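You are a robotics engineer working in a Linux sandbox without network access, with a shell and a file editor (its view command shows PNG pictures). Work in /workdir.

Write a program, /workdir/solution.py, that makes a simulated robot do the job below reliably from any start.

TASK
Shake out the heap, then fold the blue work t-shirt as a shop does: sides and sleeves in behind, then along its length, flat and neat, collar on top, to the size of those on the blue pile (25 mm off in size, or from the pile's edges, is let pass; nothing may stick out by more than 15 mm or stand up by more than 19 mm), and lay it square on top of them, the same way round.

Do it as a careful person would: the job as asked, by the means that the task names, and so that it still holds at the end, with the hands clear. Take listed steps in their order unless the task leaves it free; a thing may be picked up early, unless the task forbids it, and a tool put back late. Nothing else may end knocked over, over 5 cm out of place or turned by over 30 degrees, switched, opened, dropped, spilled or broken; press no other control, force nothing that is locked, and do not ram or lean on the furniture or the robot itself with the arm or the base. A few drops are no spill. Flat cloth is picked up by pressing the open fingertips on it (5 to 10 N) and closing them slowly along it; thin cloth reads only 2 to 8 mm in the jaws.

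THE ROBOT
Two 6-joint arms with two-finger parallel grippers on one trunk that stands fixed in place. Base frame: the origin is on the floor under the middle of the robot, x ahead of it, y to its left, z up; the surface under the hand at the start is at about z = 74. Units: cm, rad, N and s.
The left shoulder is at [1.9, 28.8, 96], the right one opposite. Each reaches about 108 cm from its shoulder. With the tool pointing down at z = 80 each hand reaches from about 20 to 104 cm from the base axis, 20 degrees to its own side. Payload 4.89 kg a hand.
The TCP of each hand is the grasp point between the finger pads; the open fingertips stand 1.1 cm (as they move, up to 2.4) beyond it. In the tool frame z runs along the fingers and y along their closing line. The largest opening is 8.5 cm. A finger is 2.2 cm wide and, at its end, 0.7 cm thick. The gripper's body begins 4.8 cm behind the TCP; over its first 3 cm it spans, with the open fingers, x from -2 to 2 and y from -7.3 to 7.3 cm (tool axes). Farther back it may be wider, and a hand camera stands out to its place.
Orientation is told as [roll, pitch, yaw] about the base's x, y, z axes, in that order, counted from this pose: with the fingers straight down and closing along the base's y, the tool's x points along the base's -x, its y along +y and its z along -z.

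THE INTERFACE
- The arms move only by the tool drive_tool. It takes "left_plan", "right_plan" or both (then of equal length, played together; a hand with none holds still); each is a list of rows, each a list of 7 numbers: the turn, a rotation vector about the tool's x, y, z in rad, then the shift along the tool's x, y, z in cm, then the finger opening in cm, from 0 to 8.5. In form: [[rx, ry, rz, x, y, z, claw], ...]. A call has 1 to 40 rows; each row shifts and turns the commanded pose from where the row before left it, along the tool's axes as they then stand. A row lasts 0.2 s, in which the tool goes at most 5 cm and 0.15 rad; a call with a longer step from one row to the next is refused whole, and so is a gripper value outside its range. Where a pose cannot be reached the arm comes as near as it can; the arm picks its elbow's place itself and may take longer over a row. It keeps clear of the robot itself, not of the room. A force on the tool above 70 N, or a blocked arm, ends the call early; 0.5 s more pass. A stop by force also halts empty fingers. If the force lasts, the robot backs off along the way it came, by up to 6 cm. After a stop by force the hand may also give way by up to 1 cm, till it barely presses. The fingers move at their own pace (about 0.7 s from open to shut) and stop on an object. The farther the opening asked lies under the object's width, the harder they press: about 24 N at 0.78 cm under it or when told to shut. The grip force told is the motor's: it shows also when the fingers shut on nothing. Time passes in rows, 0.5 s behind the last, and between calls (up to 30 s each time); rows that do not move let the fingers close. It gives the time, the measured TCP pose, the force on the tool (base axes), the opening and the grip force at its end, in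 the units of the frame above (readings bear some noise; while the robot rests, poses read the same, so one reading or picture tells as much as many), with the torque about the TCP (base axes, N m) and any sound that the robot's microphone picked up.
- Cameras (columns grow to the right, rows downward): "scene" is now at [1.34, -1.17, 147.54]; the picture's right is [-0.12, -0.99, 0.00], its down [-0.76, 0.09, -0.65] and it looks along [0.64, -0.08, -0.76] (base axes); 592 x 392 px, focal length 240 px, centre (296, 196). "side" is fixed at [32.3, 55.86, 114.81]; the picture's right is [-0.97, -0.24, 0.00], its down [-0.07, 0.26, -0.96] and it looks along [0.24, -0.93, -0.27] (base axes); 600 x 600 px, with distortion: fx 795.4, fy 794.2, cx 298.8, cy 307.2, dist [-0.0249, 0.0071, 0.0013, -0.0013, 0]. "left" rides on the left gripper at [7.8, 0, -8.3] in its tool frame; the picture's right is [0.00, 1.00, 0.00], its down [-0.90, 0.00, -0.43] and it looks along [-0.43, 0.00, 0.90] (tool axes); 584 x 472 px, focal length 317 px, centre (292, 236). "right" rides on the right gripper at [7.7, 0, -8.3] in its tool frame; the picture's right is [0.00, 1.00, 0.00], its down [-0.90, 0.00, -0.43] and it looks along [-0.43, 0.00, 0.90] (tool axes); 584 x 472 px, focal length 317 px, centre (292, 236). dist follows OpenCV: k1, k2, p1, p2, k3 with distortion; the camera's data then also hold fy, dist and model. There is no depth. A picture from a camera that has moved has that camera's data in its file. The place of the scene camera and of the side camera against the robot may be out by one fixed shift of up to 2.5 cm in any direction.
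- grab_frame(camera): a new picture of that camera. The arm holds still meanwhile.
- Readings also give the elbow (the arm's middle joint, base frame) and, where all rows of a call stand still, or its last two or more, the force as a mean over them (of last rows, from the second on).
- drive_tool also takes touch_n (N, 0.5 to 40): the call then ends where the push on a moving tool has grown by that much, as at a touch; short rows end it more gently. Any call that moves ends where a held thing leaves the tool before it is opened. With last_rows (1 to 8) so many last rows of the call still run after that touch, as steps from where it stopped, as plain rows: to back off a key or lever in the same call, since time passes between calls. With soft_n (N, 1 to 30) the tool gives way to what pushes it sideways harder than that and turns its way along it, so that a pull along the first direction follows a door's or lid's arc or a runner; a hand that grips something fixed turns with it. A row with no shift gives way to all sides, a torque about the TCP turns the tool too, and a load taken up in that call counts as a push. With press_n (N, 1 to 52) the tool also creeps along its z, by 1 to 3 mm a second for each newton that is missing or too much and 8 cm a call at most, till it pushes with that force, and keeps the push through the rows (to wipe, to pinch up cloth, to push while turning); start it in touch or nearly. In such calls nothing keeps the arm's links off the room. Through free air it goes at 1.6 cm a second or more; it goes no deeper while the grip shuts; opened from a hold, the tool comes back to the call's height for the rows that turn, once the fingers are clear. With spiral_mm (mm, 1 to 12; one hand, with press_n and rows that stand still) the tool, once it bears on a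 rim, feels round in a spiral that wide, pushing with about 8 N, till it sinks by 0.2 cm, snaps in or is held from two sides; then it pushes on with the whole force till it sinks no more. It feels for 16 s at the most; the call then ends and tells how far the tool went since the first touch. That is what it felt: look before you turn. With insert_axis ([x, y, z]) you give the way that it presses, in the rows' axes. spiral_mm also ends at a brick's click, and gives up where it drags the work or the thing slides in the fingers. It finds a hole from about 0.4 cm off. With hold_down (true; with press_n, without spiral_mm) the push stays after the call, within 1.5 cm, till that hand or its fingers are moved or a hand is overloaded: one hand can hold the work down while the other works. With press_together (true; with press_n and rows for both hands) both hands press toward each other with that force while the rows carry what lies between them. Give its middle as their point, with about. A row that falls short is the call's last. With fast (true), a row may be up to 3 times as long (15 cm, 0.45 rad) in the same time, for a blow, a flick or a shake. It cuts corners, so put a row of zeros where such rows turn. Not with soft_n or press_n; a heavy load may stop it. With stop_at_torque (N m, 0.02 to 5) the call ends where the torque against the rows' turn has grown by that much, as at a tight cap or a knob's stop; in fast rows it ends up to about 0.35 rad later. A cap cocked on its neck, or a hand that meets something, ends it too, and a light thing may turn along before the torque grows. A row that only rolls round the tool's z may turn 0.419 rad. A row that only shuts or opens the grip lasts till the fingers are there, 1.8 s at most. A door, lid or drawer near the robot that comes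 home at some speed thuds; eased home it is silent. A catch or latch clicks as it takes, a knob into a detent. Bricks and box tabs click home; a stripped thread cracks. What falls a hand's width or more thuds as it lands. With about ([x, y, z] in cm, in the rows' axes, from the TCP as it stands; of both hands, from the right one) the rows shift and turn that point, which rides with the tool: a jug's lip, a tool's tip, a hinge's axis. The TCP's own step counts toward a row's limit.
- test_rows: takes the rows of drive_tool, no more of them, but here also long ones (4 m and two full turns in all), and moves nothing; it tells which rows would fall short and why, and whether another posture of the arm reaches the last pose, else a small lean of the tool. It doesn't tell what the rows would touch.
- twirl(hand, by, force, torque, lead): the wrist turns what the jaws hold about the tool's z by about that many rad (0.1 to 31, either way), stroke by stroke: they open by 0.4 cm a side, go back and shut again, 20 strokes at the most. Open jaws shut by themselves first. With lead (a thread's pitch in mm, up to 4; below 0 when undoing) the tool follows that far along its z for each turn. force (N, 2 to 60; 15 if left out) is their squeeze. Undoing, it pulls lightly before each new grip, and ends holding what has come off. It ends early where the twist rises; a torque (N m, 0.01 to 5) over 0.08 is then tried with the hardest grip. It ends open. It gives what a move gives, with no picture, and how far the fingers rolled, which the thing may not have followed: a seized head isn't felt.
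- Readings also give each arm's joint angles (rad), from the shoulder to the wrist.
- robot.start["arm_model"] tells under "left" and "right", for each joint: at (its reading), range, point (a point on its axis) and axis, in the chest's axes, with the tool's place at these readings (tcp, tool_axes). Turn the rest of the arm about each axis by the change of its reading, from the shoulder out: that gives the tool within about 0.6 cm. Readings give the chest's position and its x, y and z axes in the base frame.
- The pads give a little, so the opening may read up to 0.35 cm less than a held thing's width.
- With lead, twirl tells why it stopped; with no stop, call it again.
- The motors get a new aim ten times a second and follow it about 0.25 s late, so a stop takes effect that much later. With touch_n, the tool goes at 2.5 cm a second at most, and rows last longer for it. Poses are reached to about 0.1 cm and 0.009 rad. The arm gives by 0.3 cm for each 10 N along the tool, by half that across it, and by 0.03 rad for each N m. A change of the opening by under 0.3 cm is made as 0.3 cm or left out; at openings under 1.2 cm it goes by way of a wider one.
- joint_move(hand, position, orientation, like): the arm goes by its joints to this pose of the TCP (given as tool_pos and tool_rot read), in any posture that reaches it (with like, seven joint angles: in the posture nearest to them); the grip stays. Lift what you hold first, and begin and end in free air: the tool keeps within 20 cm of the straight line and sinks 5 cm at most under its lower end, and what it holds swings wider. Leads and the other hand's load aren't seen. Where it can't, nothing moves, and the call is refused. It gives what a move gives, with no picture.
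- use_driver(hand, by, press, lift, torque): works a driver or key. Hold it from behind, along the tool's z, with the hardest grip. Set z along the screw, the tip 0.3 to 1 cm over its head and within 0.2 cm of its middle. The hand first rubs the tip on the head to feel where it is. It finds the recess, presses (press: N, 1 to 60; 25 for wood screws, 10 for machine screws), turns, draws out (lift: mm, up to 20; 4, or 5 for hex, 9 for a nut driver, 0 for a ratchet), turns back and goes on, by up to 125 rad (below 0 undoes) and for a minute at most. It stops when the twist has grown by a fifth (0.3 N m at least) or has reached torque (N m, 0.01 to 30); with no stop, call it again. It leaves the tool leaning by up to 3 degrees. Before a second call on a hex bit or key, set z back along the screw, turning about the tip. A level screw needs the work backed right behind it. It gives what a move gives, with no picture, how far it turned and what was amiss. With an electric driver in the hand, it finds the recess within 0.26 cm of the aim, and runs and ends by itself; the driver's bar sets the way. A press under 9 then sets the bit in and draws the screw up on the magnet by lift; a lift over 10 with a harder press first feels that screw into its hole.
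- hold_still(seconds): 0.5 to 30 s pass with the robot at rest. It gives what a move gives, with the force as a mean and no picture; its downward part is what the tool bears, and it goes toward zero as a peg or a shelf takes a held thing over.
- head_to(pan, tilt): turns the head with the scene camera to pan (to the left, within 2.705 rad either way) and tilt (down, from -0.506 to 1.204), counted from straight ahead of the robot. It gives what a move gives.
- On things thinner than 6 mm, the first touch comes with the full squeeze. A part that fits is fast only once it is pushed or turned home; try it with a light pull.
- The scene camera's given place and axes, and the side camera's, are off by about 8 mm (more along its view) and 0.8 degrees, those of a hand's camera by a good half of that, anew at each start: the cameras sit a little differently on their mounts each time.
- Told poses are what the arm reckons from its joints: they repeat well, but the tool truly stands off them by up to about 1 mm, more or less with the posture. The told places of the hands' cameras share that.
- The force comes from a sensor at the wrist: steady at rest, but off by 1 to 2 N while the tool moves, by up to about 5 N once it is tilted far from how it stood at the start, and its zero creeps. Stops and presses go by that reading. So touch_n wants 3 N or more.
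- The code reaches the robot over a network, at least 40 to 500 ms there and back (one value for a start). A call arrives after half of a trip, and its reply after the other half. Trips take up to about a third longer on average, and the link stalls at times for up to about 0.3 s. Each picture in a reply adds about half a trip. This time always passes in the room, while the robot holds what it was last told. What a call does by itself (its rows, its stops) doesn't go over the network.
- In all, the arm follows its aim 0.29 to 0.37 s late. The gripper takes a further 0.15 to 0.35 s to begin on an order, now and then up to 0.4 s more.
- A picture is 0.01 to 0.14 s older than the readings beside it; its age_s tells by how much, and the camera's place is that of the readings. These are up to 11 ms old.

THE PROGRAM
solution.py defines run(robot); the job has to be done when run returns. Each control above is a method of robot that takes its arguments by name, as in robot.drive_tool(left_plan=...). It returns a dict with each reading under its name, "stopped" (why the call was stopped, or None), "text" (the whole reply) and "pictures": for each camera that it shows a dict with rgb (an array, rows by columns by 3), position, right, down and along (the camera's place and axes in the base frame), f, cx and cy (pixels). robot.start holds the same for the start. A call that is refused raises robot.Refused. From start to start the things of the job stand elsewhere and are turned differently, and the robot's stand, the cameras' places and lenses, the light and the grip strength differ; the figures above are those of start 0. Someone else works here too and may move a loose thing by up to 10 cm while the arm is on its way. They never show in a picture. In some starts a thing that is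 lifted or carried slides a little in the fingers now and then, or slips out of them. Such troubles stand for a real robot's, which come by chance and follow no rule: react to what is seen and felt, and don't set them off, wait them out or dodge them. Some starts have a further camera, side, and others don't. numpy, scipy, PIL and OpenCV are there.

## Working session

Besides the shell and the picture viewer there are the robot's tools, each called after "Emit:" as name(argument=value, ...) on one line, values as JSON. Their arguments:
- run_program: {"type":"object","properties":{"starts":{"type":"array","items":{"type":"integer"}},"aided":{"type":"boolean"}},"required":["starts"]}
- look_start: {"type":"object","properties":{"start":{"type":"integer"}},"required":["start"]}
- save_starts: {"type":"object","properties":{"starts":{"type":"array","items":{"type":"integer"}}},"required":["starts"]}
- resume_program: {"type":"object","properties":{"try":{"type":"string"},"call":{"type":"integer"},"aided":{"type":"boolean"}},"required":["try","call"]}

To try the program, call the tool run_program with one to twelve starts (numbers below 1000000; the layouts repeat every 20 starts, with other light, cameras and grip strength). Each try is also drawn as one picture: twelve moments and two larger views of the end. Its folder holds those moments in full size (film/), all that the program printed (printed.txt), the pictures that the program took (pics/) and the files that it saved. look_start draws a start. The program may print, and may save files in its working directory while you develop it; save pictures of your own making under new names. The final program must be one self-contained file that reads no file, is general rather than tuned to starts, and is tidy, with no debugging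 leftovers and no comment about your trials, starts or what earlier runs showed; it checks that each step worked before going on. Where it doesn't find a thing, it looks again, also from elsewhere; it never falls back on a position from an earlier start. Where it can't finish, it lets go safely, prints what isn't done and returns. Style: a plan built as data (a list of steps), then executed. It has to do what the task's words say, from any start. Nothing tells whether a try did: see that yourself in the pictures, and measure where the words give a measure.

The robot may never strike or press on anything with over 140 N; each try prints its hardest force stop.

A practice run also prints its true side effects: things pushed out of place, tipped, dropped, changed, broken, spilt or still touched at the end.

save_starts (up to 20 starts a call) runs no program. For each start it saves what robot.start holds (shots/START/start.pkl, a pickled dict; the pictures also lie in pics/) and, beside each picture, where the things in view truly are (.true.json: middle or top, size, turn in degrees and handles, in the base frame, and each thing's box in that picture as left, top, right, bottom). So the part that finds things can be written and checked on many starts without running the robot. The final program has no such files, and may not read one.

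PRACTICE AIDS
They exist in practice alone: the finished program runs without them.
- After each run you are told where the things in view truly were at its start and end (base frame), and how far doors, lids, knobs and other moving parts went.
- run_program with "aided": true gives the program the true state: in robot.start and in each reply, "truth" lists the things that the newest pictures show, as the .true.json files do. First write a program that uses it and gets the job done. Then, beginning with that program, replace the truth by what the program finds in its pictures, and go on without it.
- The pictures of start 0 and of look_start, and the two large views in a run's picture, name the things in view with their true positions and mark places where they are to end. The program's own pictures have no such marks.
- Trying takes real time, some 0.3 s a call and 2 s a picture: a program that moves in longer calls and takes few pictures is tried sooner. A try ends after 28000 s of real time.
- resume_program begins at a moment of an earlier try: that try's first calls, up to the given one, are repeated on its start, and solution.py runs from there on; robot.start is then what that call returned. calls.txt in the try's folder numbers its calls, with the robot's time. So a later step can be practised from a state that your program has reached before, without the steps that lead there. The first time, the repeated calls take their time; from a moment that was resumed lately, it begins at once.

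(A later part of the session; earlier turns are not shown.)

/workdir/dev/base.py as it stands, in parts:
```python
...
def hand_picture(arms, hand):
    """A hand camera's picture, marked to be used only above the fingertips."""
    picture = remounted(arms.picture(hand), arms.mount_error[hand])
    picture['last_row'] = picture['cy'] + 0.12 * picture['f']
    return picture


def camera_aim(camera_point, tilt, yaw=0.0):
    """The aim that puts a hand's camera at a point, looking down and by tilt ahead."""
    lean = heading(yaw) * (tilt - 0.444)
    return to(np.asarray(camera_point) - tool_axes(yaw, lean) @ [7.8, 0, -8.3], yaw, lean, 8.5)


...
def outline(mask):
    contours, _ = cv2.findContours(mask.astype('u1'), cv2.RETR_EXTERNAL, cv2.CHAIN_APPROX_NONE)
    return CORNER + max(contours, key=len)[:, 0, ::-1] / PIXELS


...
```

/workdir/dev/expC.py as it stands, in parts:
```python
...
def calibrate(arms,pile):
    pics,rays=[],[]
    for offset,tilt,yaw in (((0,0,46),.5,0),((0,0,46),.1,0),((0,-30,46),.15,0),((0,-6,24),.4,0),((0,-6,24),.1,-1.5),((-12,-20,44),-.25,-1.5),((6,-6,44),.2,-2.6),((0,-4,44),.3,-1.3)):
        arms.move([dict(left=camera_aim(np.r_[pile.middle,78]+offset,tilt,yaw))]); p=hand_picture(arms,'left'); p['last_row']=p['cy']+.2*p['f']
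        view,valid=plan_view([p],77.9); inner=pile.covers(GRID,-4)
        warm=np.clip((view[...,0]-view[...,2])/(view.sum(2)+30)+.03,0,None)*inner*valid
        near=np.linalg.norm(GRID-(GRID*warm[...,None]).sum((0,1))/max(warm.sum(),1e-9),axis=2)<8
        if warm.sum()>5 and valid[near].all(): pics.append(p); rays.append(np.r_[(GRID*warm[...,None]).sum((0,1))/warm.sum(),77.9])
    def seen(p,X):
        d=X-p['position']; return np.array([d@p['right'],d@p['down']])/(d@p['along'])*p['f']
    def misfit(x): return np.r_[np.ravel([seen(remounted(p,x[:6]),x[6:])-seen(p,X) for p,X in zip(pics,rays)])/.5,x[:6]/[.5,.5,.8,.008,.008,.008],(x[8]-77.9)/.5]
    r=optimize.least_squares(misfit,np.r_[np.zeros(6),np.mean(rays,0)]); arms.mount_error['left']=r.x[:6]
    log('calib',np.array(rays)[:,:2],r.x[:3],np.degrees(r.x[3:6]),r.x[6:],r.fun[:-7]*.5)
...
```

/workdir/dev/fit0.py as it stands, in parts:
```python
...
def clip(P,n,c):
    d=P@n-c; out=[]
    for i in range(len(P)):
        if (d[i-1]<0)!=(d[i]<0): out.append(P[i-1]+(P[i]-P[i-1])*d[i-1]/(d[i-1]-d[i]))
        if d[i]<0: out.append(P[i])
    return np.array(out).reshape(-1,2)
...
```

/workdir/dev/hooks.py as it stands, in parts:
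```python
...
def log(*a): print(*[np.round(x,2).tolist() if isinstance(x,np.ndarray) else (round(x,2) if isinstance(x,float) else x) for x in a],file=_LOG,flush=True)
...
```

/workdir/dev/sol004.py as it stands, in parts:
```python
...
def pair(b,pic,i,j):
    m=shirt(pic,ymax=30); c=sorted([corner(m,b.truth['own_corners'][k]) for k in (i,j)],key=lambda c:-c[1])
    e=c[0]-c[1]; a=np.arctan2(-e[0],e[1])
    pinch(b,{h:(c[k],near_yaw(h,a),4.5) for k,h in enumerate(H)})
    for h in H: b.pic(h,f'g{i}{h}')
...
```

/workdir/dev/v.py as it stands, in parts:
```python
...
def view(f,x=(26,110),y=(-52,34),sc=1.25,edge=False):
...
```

View /workdir/tmp/a.png

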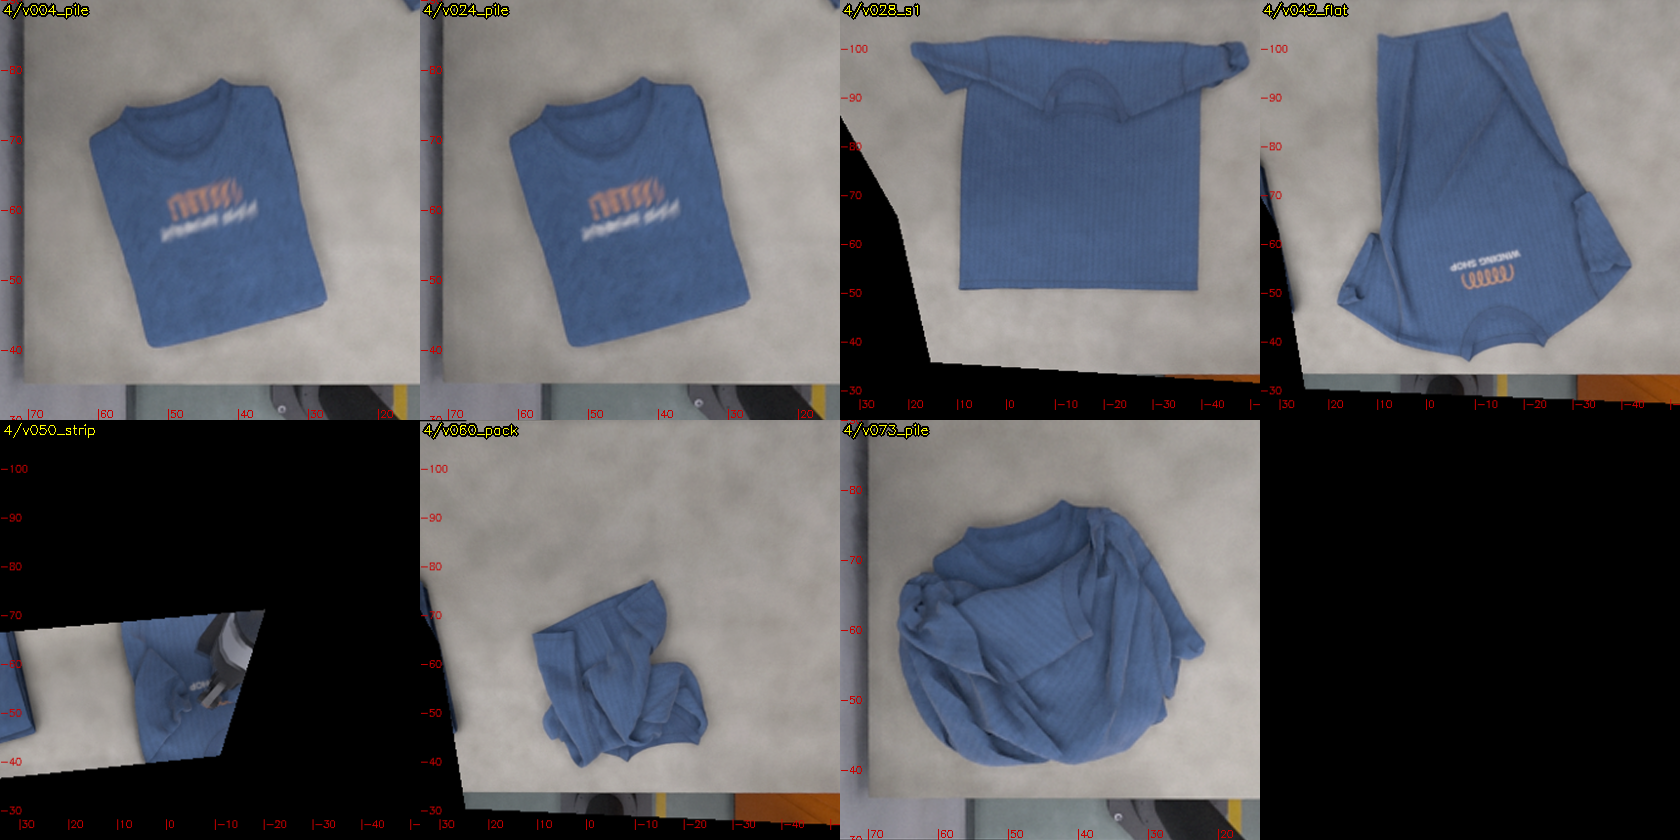

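```bash
cd /workdir && mkdir -p src && cat > src/a_head.py <<'EOF'
"""Shakes out a heaped t-shirt, folds it to the size of the pile beside it and lays it on that pile.

Lengths are in cm and angles in rad, in the robot's base frame. On a shirt, "along" counts from the
collar's points toward the hem and "across" from the middle line.
"""
from dataclasses import dataclass
from itertools import combinations
from typing import Callable

import cv2
import numpy as np
from scipy import ndimage, optimize
from scipy.spatial.transform import Rotation

HANDS = ('left', 'right')
SIDE = {'left': 1, 'right': -1}
OTHER = {'left': 'right', 'right': 'left'}
BENCH_Z = 74.0
BENCH_X = (33.0, 108.0)
BENCH_Y = (-54.0, 70.0)
FINGERTIP = 2.4                                 # beyond the TCP, with the jaws shut


class Setback(Exception):
    """A step has not come off; the message says what was seen or felt."""


def expect(condition, otherwise):
    if not condition:
        raise Setback(otherwise)


def size(v):
    return np.linalg.norm(v, axis=-1)


def unit(v):
    return np.asarray(v, float) / max(size(v), 1e-9)


def heading(angle):
    return np.array([np.cos(angle), np.sin(angle)])


def angle_of(v):
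    return float(np.arctan2(v[1], v[0]))


def left_of(v):
    return np.array([-v[1], v[0]])


def nearest_angle(angle, middle, period=2 * np.pi):
    """The angle, give or take whole periods, that is nearest to middle."""
    return (angle - middle + period / 2) % period - period / 2 + middle


@dataclass
class Frame:
    """A place and a direction on the bench, with the length and width of what lies there."""
    origin: np.ndarray
    angle: float
    length: float = 0.0
    width: float = 0.0

    @property
    def axes(self):
        return np.array([heading(self.angle), left_of(heading(self.angle))])

    def at(self, along, across=0.0):
        return self.origin + np.array([along, across]) @ self.axes

    def local(self, points):
        return (points - self.origin) @ self.axes.T

    def covers(self, points, margin=0.0):
        offsets = np.abs(self.local(points) - [self.length / 2, 0])
        return (offsets < np.array([self.length, self.width]) / 2 + margin).all(-1)


# ---------------------------------------------------------------- moving

DOWN = np.diag([-1.0, 1.0, -1.0])


def tool_axes(yaw, lean):
    """Tool axes for fingers turned by yaw, then tipped toward the horizontal vector lean."""
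    return (Rotation.from_rotvec([lean[1], -lean[0], 0]) * Rotation.from_rotvec([0, 0, yaw])).as_matrix() @ DOWN


def arm_base(hand):
    return np.array([6.0, 42.0 * SIDE[hand]])


def arm_plane(hand, point, lean=(0, 0)):
    """The direction of the upright plane that an arm bends in, and how far out in it the wrist is."""
    wrist = np.asarray(point[:2]) - 24.2 * np.sin(size(lean)) * unit(lean) - arm_base(hand)
    aside = np.arcsin(min(13.3 / size(wrist), 1))
    return angle_of(wrist) + SIDE[hand] * aside, size(wrist) * np.cos(aside)


def stretch(hand, point, lean):
    """The distance from shoulder to wrist that a tool pose asks of an arm (81.7 cm is a straight arm)."""
    tilt = size(lean)
    direction, radius = arm_plane(hand, point, lean)
    tipped = np.arctan2(np.sin(tilt) * unit(lean) @ heading(direction), np.cos(tilt))
    return np.hypot(radius - 10 * np.cos(tipped), point[2] - 96 + 24.2 * np.cos(tilt) - 10 * np.sin(tipped))


def lean_for(hand, point, wish=(0, 0)):
    """The lean nearest to wish that has a point in reach and keeps the wrist off the trunk and the walls."""
    out = np.asarray(point[:2]) - arm_base(hand)
    lean = np.array(wish, float)
    lean -= unit(out) * max(lean @ unit(out) - np.arcsin(np.clip((size(out) - 34) / 24.2, 0, 1)), 0)
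    aside = point[1] * SIDE[hand] - (49 if hand == 'left' else 38)
    if aside > 0:
        lean[1] = SIDE[hand] * max(lean[1] * SIDE[hand], min(aside / 22, 0.8))
    if stretch(hand, point, lean) <= 78.5:
        return lean
    leans = np.linspace(lean, unit(out) * 1.2, 41)
    return leans[np.argmin([max(stretch(hand, point, each), 78.5) for each in leans])]


def within_reach(hand, point):
    """The point, drawn toward the arm's base as far as it must be."""
    out = np.r_[unit(np.asarray(point[:2]) - arm_base(hand)), 0]
    for _ in range(3):
        point = point - out * max(stretch(hand, point, lean_for(hand, point)) - 80.8, 0)
    return point


def room_for(points):
    """How much room is left with each hand at its point on the bench; below 0 if they cannot both get there."""
    lines = [np.linspace(arm_base(h), points[h], 25) for h in HANDS]
    apart = size(lines[0][:, None] - lines[1][None]).min()
    return min(apart - 15, *(107 - size(points[h] - arm_base(h)) for h in HANDS))


def to(point=None, yaw=None, lean=None, claw=None, by=None):
    """One hand's aim. What is left out stays; at a new point the tool stands upright if it can."""
    return dict(point=point, yaw=yaw, lean=lean, claw=claw, by=by)


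def parked(hand):
    return to([40, 46 if hand == 'left' else -38, 116], 0, claw=4)


def each(hands=HANDS, **aim):
    return {h: to(**aim) for h in hands}


class Arms:
    """Turns lists of waypoints into drive_tool rows. A waypoint is a dict: hand -> to(...), and
    optionally 'step' (cm a row) and 'rows' (at least so many)."""

    def __init__(self, robot):
        self.robot, self.reading = robot, robot.start
        self.claw = {h: 0.0 if self.width(h) < 1.2 else min(self.width(h), 8.5) for h in HANDS}
        self.yaw = {h: 0.0 for h in HANDS}
        self.half_turn = {h: 0.0 for h in HANDS}
        self.mount_error = {h: np.zeros(6) for h in HANDS}

    def call(self, control, **arguments):
        reply = getattr(self.robot, control)(**arguments)
        if 'left_tool_pos' in reply:
            self.reading = reply
        return reply

    def picture(self, camera):
        return self.call('grab_frame', camera=camera)['pictures'][camera]

    def place(self, hand):
        return np.array(self.reading[hand + '_tool_pos'], float)

    def axes(self, hand):
        return Rotation.from_euler('xyz', self.reading[hand + '_tool_rot']).as_matrix() @ DOWN

    def width(self, hand):
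        return self.reading[hand + '_grip_width']

    def holds(self, hand):
        return self.claw[hand] == 0 and self.width(hand) > 0.12

    def span(self):
        return size(self.place('left') - self.place('right'))

    def state(self, hand):
        """x, y, z, yaw, lean x, lean y, claw."""
        axes = self.axes(hand)
        lean = unit(axes[:2, 2]) * np.arccos(np.clip(-axes[2, 2], -1, 1))
        upright = Rotation.from_rotvec([-lean[1], lean[0], 0]).as_matrix() @ axes
        return np.r_[self.place(hand), nearest_angle(angle_of(-upright[:2, 0]), self.yaw[hand]), lean, self.claw[hand]]

    def abreast(self, middle, z, span, angle=0.0, spin=np.pi / 2, **way):
        """A waypoint for both hands, side by side across angle. What they pinch trails behind them
        at spin 0, hangs at a quarter turn and lies ahead of them at a half turn, all without a twist."""
        line = Frame(np.asarray(middle, float), angle)
        return {**way, **{h: to([*line.at(0, SIDE[h] * span / 2), z], angle - SIDE[h] * spin + self.half_turn[h])
                          for h in HANDS}}

    @staticmethod
    def _aim(hand, state, aim):
        state = state.copy()
        if aim['point'] is not None:
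            state[:3], state[4:6] = aim['point'], 0
        if aim['by'] is not None:
            state[:3] += aim['by']
        for key, where in (('yaw', 3), ('lean', slice(4, 6)), ('claw', 6)):
            if aim[key] is not None:
                state[where] = aim[key]
        if aim['point'] is not None or (aim['by'] is not None and size(aim['by']) > 1):
            state[:3] = within_reach(hand, state[:3])
            state[4:6] = lean_for(hand, state[:3], state[4:6])
            middle = arm_plane(hand, state[:3], state[4:6])[0]
            state[3] = np.clip(state[3], middle - 2.95, middle + 2.95)
        return state

    def _rows(self, hand, track):
        point, axes, rows = self.place(hand), self.axes(hand), []
        for state in track:
            new = tool_axes(state[3], state[4:6])
            row = np.r_[Rotation.from_matrix(axes.T @ new).as_rotvec(), axes.T @ (state[:3] - point), state[6]]
            rows.append(row.tolist())
            point, axes = state[:3], new
        self.yaw[hand], self.claw[hand] = track[-1][3], float(track[-1][6])
        return rows

    def move(self, waypoints, **options):
        """Plays the waypoints, in fast rows unless options are given. Returns whether a touch ended it."""
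        step, turn = (4.0, 0.12) if options else (11.0, 0.33)
        hands = [h for h in HANDS if any(h in way for way in waypoints)]
        now, track = {h: self.state(h) for h in hands}, {h: [] for h in hands}
        for way in waypoints:
            aim = {h: self._aim(h, now[h], way.get(h, to())) for h in hands}
            changes = np.array([aim[h] - now[h] for h in hands])
            count = max(way.get('rows', 1), *size(changes[:, :3]) / way.get('step', step), *size(changes[:, 3:6]) / turn)
            for h in hands:
                states = np.linspace(now[h], aim[h], int(np.ceil(count - 1e-6)) + 1)[1:]
                states[:, 6] = aim[h][6]
                track[h] += list(states)
            now = aim
        for first in range(0, len(track[hands[0]]), 40):
            part = {h: track[h][first:first + 40] for h in hands}
            plans = {h + '_plan': self._rows(h, part[h]) for h in hands}
            stopped = self.call('drive_tool', **plans, **(options or dict(fast=True)))['stopped']
            if stopped and 'touch_n' in options:
                return True
            expect(not stopped, stopped)
            for h in hands:
                expect(options or size(self.place(h) - part[h][-1][:3]) < 4, f'the {h} hand fell short of its aim')
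        return False


EOF
cat > src/b_see.py <<'EOF'
# ---------------------------------------------------------------- seeing

PIXELS = 4.0                                    # of the plan view, per cm
CORNER = np.array([16.0, -64.0])                # base x, y of the plan view's first pixel
GRID = CORNER + np.stack(np.indices((392, 568)), -1) / PIXELS
NEAR_BENCH = (GRID > [BENCH_X[0] - 2, BENCH_Y[0] - 1]).all(-1) & (GRID < [BENCH_X[1] + 1, BENCH_Y[1]]).all(-1)
RIB_PITCH = 1.24
NECKLINE = np.array([(2.4, 0), (2.0, 4.0), (0.2, 7.9), (1.8, 9.7), (6.8, 21.0)])    # along, across


def resample(pictures, points):
    """What the pictures show at a grid of points in space, blended, and where any of them shows it."""
    total, weights = np.zeros(points.shape), np.zeros(points.shape[:2])
    for picture in pictures:
        rays = points - picture['position']
        depth = np.maximum(rays @ picture['along'], 1e-3)
        u = picture['cx'] + picture['f'] * (rays @ picture['right']) / depth
        v = picture['cy'] + picture['f'] * (rays @ picture['down']) / depth
        rgb = np.ascontiguousarray(picture['rgb'])
        margin = np.min([u, rgb.shape[1] - 1 - u, v, picture.get('last_row', rgb.shape[0] - 1) - v], 0)
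        weight = np.clip(margin / 25, 0, 1) ** 2
        total += weight[..., None] * cv2.remap(rgb, u.astype('f'), v.astype('f'), cv2.INTER_LINEAR)
        weights += weight
    return (total / np.maximum(weights, 1e-9)[..., None]).astype('f'), weights > 0


def plan_view(pictures, z):
    return resample(pictures, np.dstack([GRID, np.full(GRID.shape[:2], z)]))


def remounted(picture, error):
    """The picture with its camera shifted and turned along its own right, down and along axes."""
    axes = np.array([picture['right'], picture['down'], picture['along']]).T
    right, down, along = (axes @ Rotation.from_rotvec(error[3:6]).as_matrix()).T
    return {**picture, 'position': picture['position'] + axes @ error[:3], 'right': right, 'down': down, 'along': along}


def camera_aim(camera_point, tilt, yaw=0.0):
    """The aim that puts a hand's camera at a point, looking down and by tilt ahead."""
    lean = heading(yaw) * (tilt - 0.444)
    return to(np.asarray(camera_point) - tool_axes(yaw, lean) @ [7.8, 0, -8.3], yaw, lean, 8.5)


def hand_picture(arms, hand):
    """A hand camera's picture, marked to be used only above the fingertips."""
    picture = remounted(arms.picture(hand), arms.mount_error[hand])
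    picture['last_row'] = picture['cy'] + 0.12 * picture['f']
    return picture


def look_down(arms, over, tilts=(-0.03, 0.66)):
    """Pictures from the left hand's camera, high over a point, with the right hand out of the way."""
    pictures = []
    for tilt in tilts:
        arms.move([dict(left=camera_aim([*over, 126], tilt), right=parked('right'))])
        pictures.append(hand_picture(arms, 'left'))
    return pictures


def blue(view):
    red, green, blue_ = cv2.GaussianBlur(view, (0, 0), 0.8).transpose(2, 0, 1)
    return ((blue_ - red) / (blue_ + red + 12) > 0.17) & (green < 150)


def patches(mask):
    """A mask's separate patches with their holes filled, the largest first."""
    labels, count = ndimage.label(ndimage.binary_opening(mask, iterations=2))
    areas = np.bincount(labels.ravel(), minlength=count + 1)[1:]
    return [ndimage.binary_fill_holes(labels == 1 + k) for k in np.argsort(-areas)[:4] if areas[k] > 40 * PIXELS ** 2]


def area(mask):
    return mask.sum() / PIXELS ** 2


def polygon(mask, tolerance):
    """The corners of a mask's outline, counter-clockwise."""
    contours, _ = cv2.findContours(mask.astype('u1'), cv2.RETR_EXTERNAL, cv2.CHAIN_APPROX_NONE)
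    corners = CORNER + cv2.approxPolyDP(max(contours, key=len), tolerance * PIXELS, True)[:, 0, ::-1] / PIXELS
    return corners if cv2.contourArea(corners.astype('f'), True) > 0 else corners[::-1]


def box_round(mask, angle=0.0, trim=0.6):
    """The snuggest rectangle round a mask, but for stray bits, lying roughly along angle."""
    points, boxes = GRID[mask][::3], []
    for turn in angle + np.radians(np.arange(-40, 40, 0.5)):
        box = Frame(np.zeros(2), turn)
        low, high = np.percentile(box.local(points), [trim, 100 - trim], axis=0)
        length, width = (high - low) / (1 - trim / 50)
        boxes.append(Frame(box.at(*(low + high) / 2 - [length / 2, 0]), turn, length, width))
    return min(boxes, key=lambda box: box.length * box.width)


def fit_neck(mask, guess, half_width, turn):
    """Fits the line of collar and shoulders to a mask's outline. Returns its frame and mean misfit."""
    across = np.arange(-half_width, half_width + 0.1, 0.5)
    line = np.c_[np.interp(np.abs(across), NECKLINE[:, 1], NECKLINE[:, 0]), across]
    inside = (ndimage.distance_transform_edt(mask) - ndimage.distance_transform_edt(~mask)) / PIXELS

    def frame(shift):
        return Frame(guess.at(*shift[:2]), guess.angle + turn * shift[2])

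    def misfit(shift):
        neck = frame(shift)
        return ndimage.map_coordinates(inside, ((neck.origin + line @ neck.axes - CORNER) * PIXELS).T, order=1)

    fits = [optimize.least_squares(misfit, [0, shift, 0], loss='soft_l1', f_scale=0.4, diff_step=1e-3, max_nfev=25)
            for shift in (-6, -3, 0.1, 3, 6)]
    best = min(fits, key=lambda fit: fit.cost)
    return frame(best.x), np.abs(best.fun).mean()


def rib_directions(view, mask):
    """The knit's ribs run from collar to hem. Gives their direction, doubled, as a complex number up to 1."""
    def smooth(image, cm):
        return cv2.GaussianBlur(image.astype('f'), (0, 0), cm * PIXELS)

    inner = ndimage.binary_erosion(mask & blue(view), iterations=2)
    grey = np.log(view.sum(2) + 30)
    grey = np.clip(grey - smooth(grey * inner, 0.6) / (smooth(inner, 0.6) + 1e-3), -0.03, 0.03) * inner
    total, weights = 0, 1e-30
    for angle in np.radians(np.arange(0, 180, 10)):
        phase = (GRID @ left_of(heading(angle))).astype('f') * (2 * np.pi / RIB_PITCH)
        weight = (smooth(grey * np.cos(phase), 1.5) ** 2 + smooth(grey * np.sin(phase), 1.5) ** 2).astype(float) ** 2
        total, weights = total + weight * np.exp(2j * angle), weights + weight
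    return total / weights * inner


def bite_at(mask, corner, depth=1.4):
    """Where to pinch a corner of the cloth."""
    cloth = GRID[mask]
    near = cloth[size(cloth - corner) < size(cloth - corner).min() + 6]
    close = near[size(near - corner) < size(near - corner).min() + 2.5]
    tip = close[np.argmax(close @ (corner - near.mean(0)))]
    return tip + depth * unit(near[size(near - tip) < 4].mean(0) - tip)


def corner_pairs(view, mask, just_held):
    """Pairs of outline corners, best first, by how likely they are the hem's ends or the two sleeves:
    sharp corners on a line across the ribs, best of all with a straight edge of the hem's length between."""
    cloth, ribs = GRID[mask], rib_directions(view, mask)[mask]
    corners = polygon(mask, 1.3)
    sharpness = [1 - (size(cloth - corner) < 6).sum() / (np.pi * (6 * PIXELS) ** 2 / 2) for corner in corners]
    pairs = []
    for i, j in combinations([k for k, sharp in enumerate(sharpness) if sharp > 0.22], 2):
        ends = corners[[i, j]]
        length = size(ends[1] - ends[0])
        chord = Frame(ends[0], angle_of(ends[1] - ends[0]), length, 12)
        band = chord.covers(cloth)
        if length < 30 or band.sum() < 3 * length * PIXELS ** 2:
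            continue
        crossing = -(ribs[band] * np.exp(-2j * chord.angle)).real.sum() / max(np.count_nonzero(ribs[band]), 1)
        bulge = min(np.abs(chord.local(part)[:, 1]).max() for part in (corners[i:j + 1], np.r_[corners[j:], corners[:i + 1]]))
        hem = (crossing > 0.35) * np.clip(2 - bulge / 3, 0, 1) * np.clip(1.3 - abs(length - 47) / 12, 0, 1)
        again = just_held is not None and size(ends[:, None] - just_held[None]).min(1).max() < 12
        pairs.append((crossing + hem + min(sharpness[i], 0.5) + min(sharpness[j], 0.5) + length / 200 - 1.5 * again, ends))
    return sorted(pairs, key=lambda pair: -pair[0])


def edge(frame, mask, along, side):
    """How far out from the middle line the cloth reaches, on one side."""
    local = frame.local(GRID[mask])
    across = np.sort(side * local[np.abs(local[:, 0] - along) < 1, 1])
    return across[-4] if len(across) > 8 else 0.0


def far_end(frame, mask, across, half_width=1.5):
    """How far along the cloth reaches, in one lane."""
    local = frame.local(GRID[mask])
    along = np.sort(local[np.abs(local[:, 1] - across) < half_width, 0])
    return along[-int(4 * half_width)] if len(along) > 8 * half_width else 0.0


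EOF
```

```text
(no output)
```

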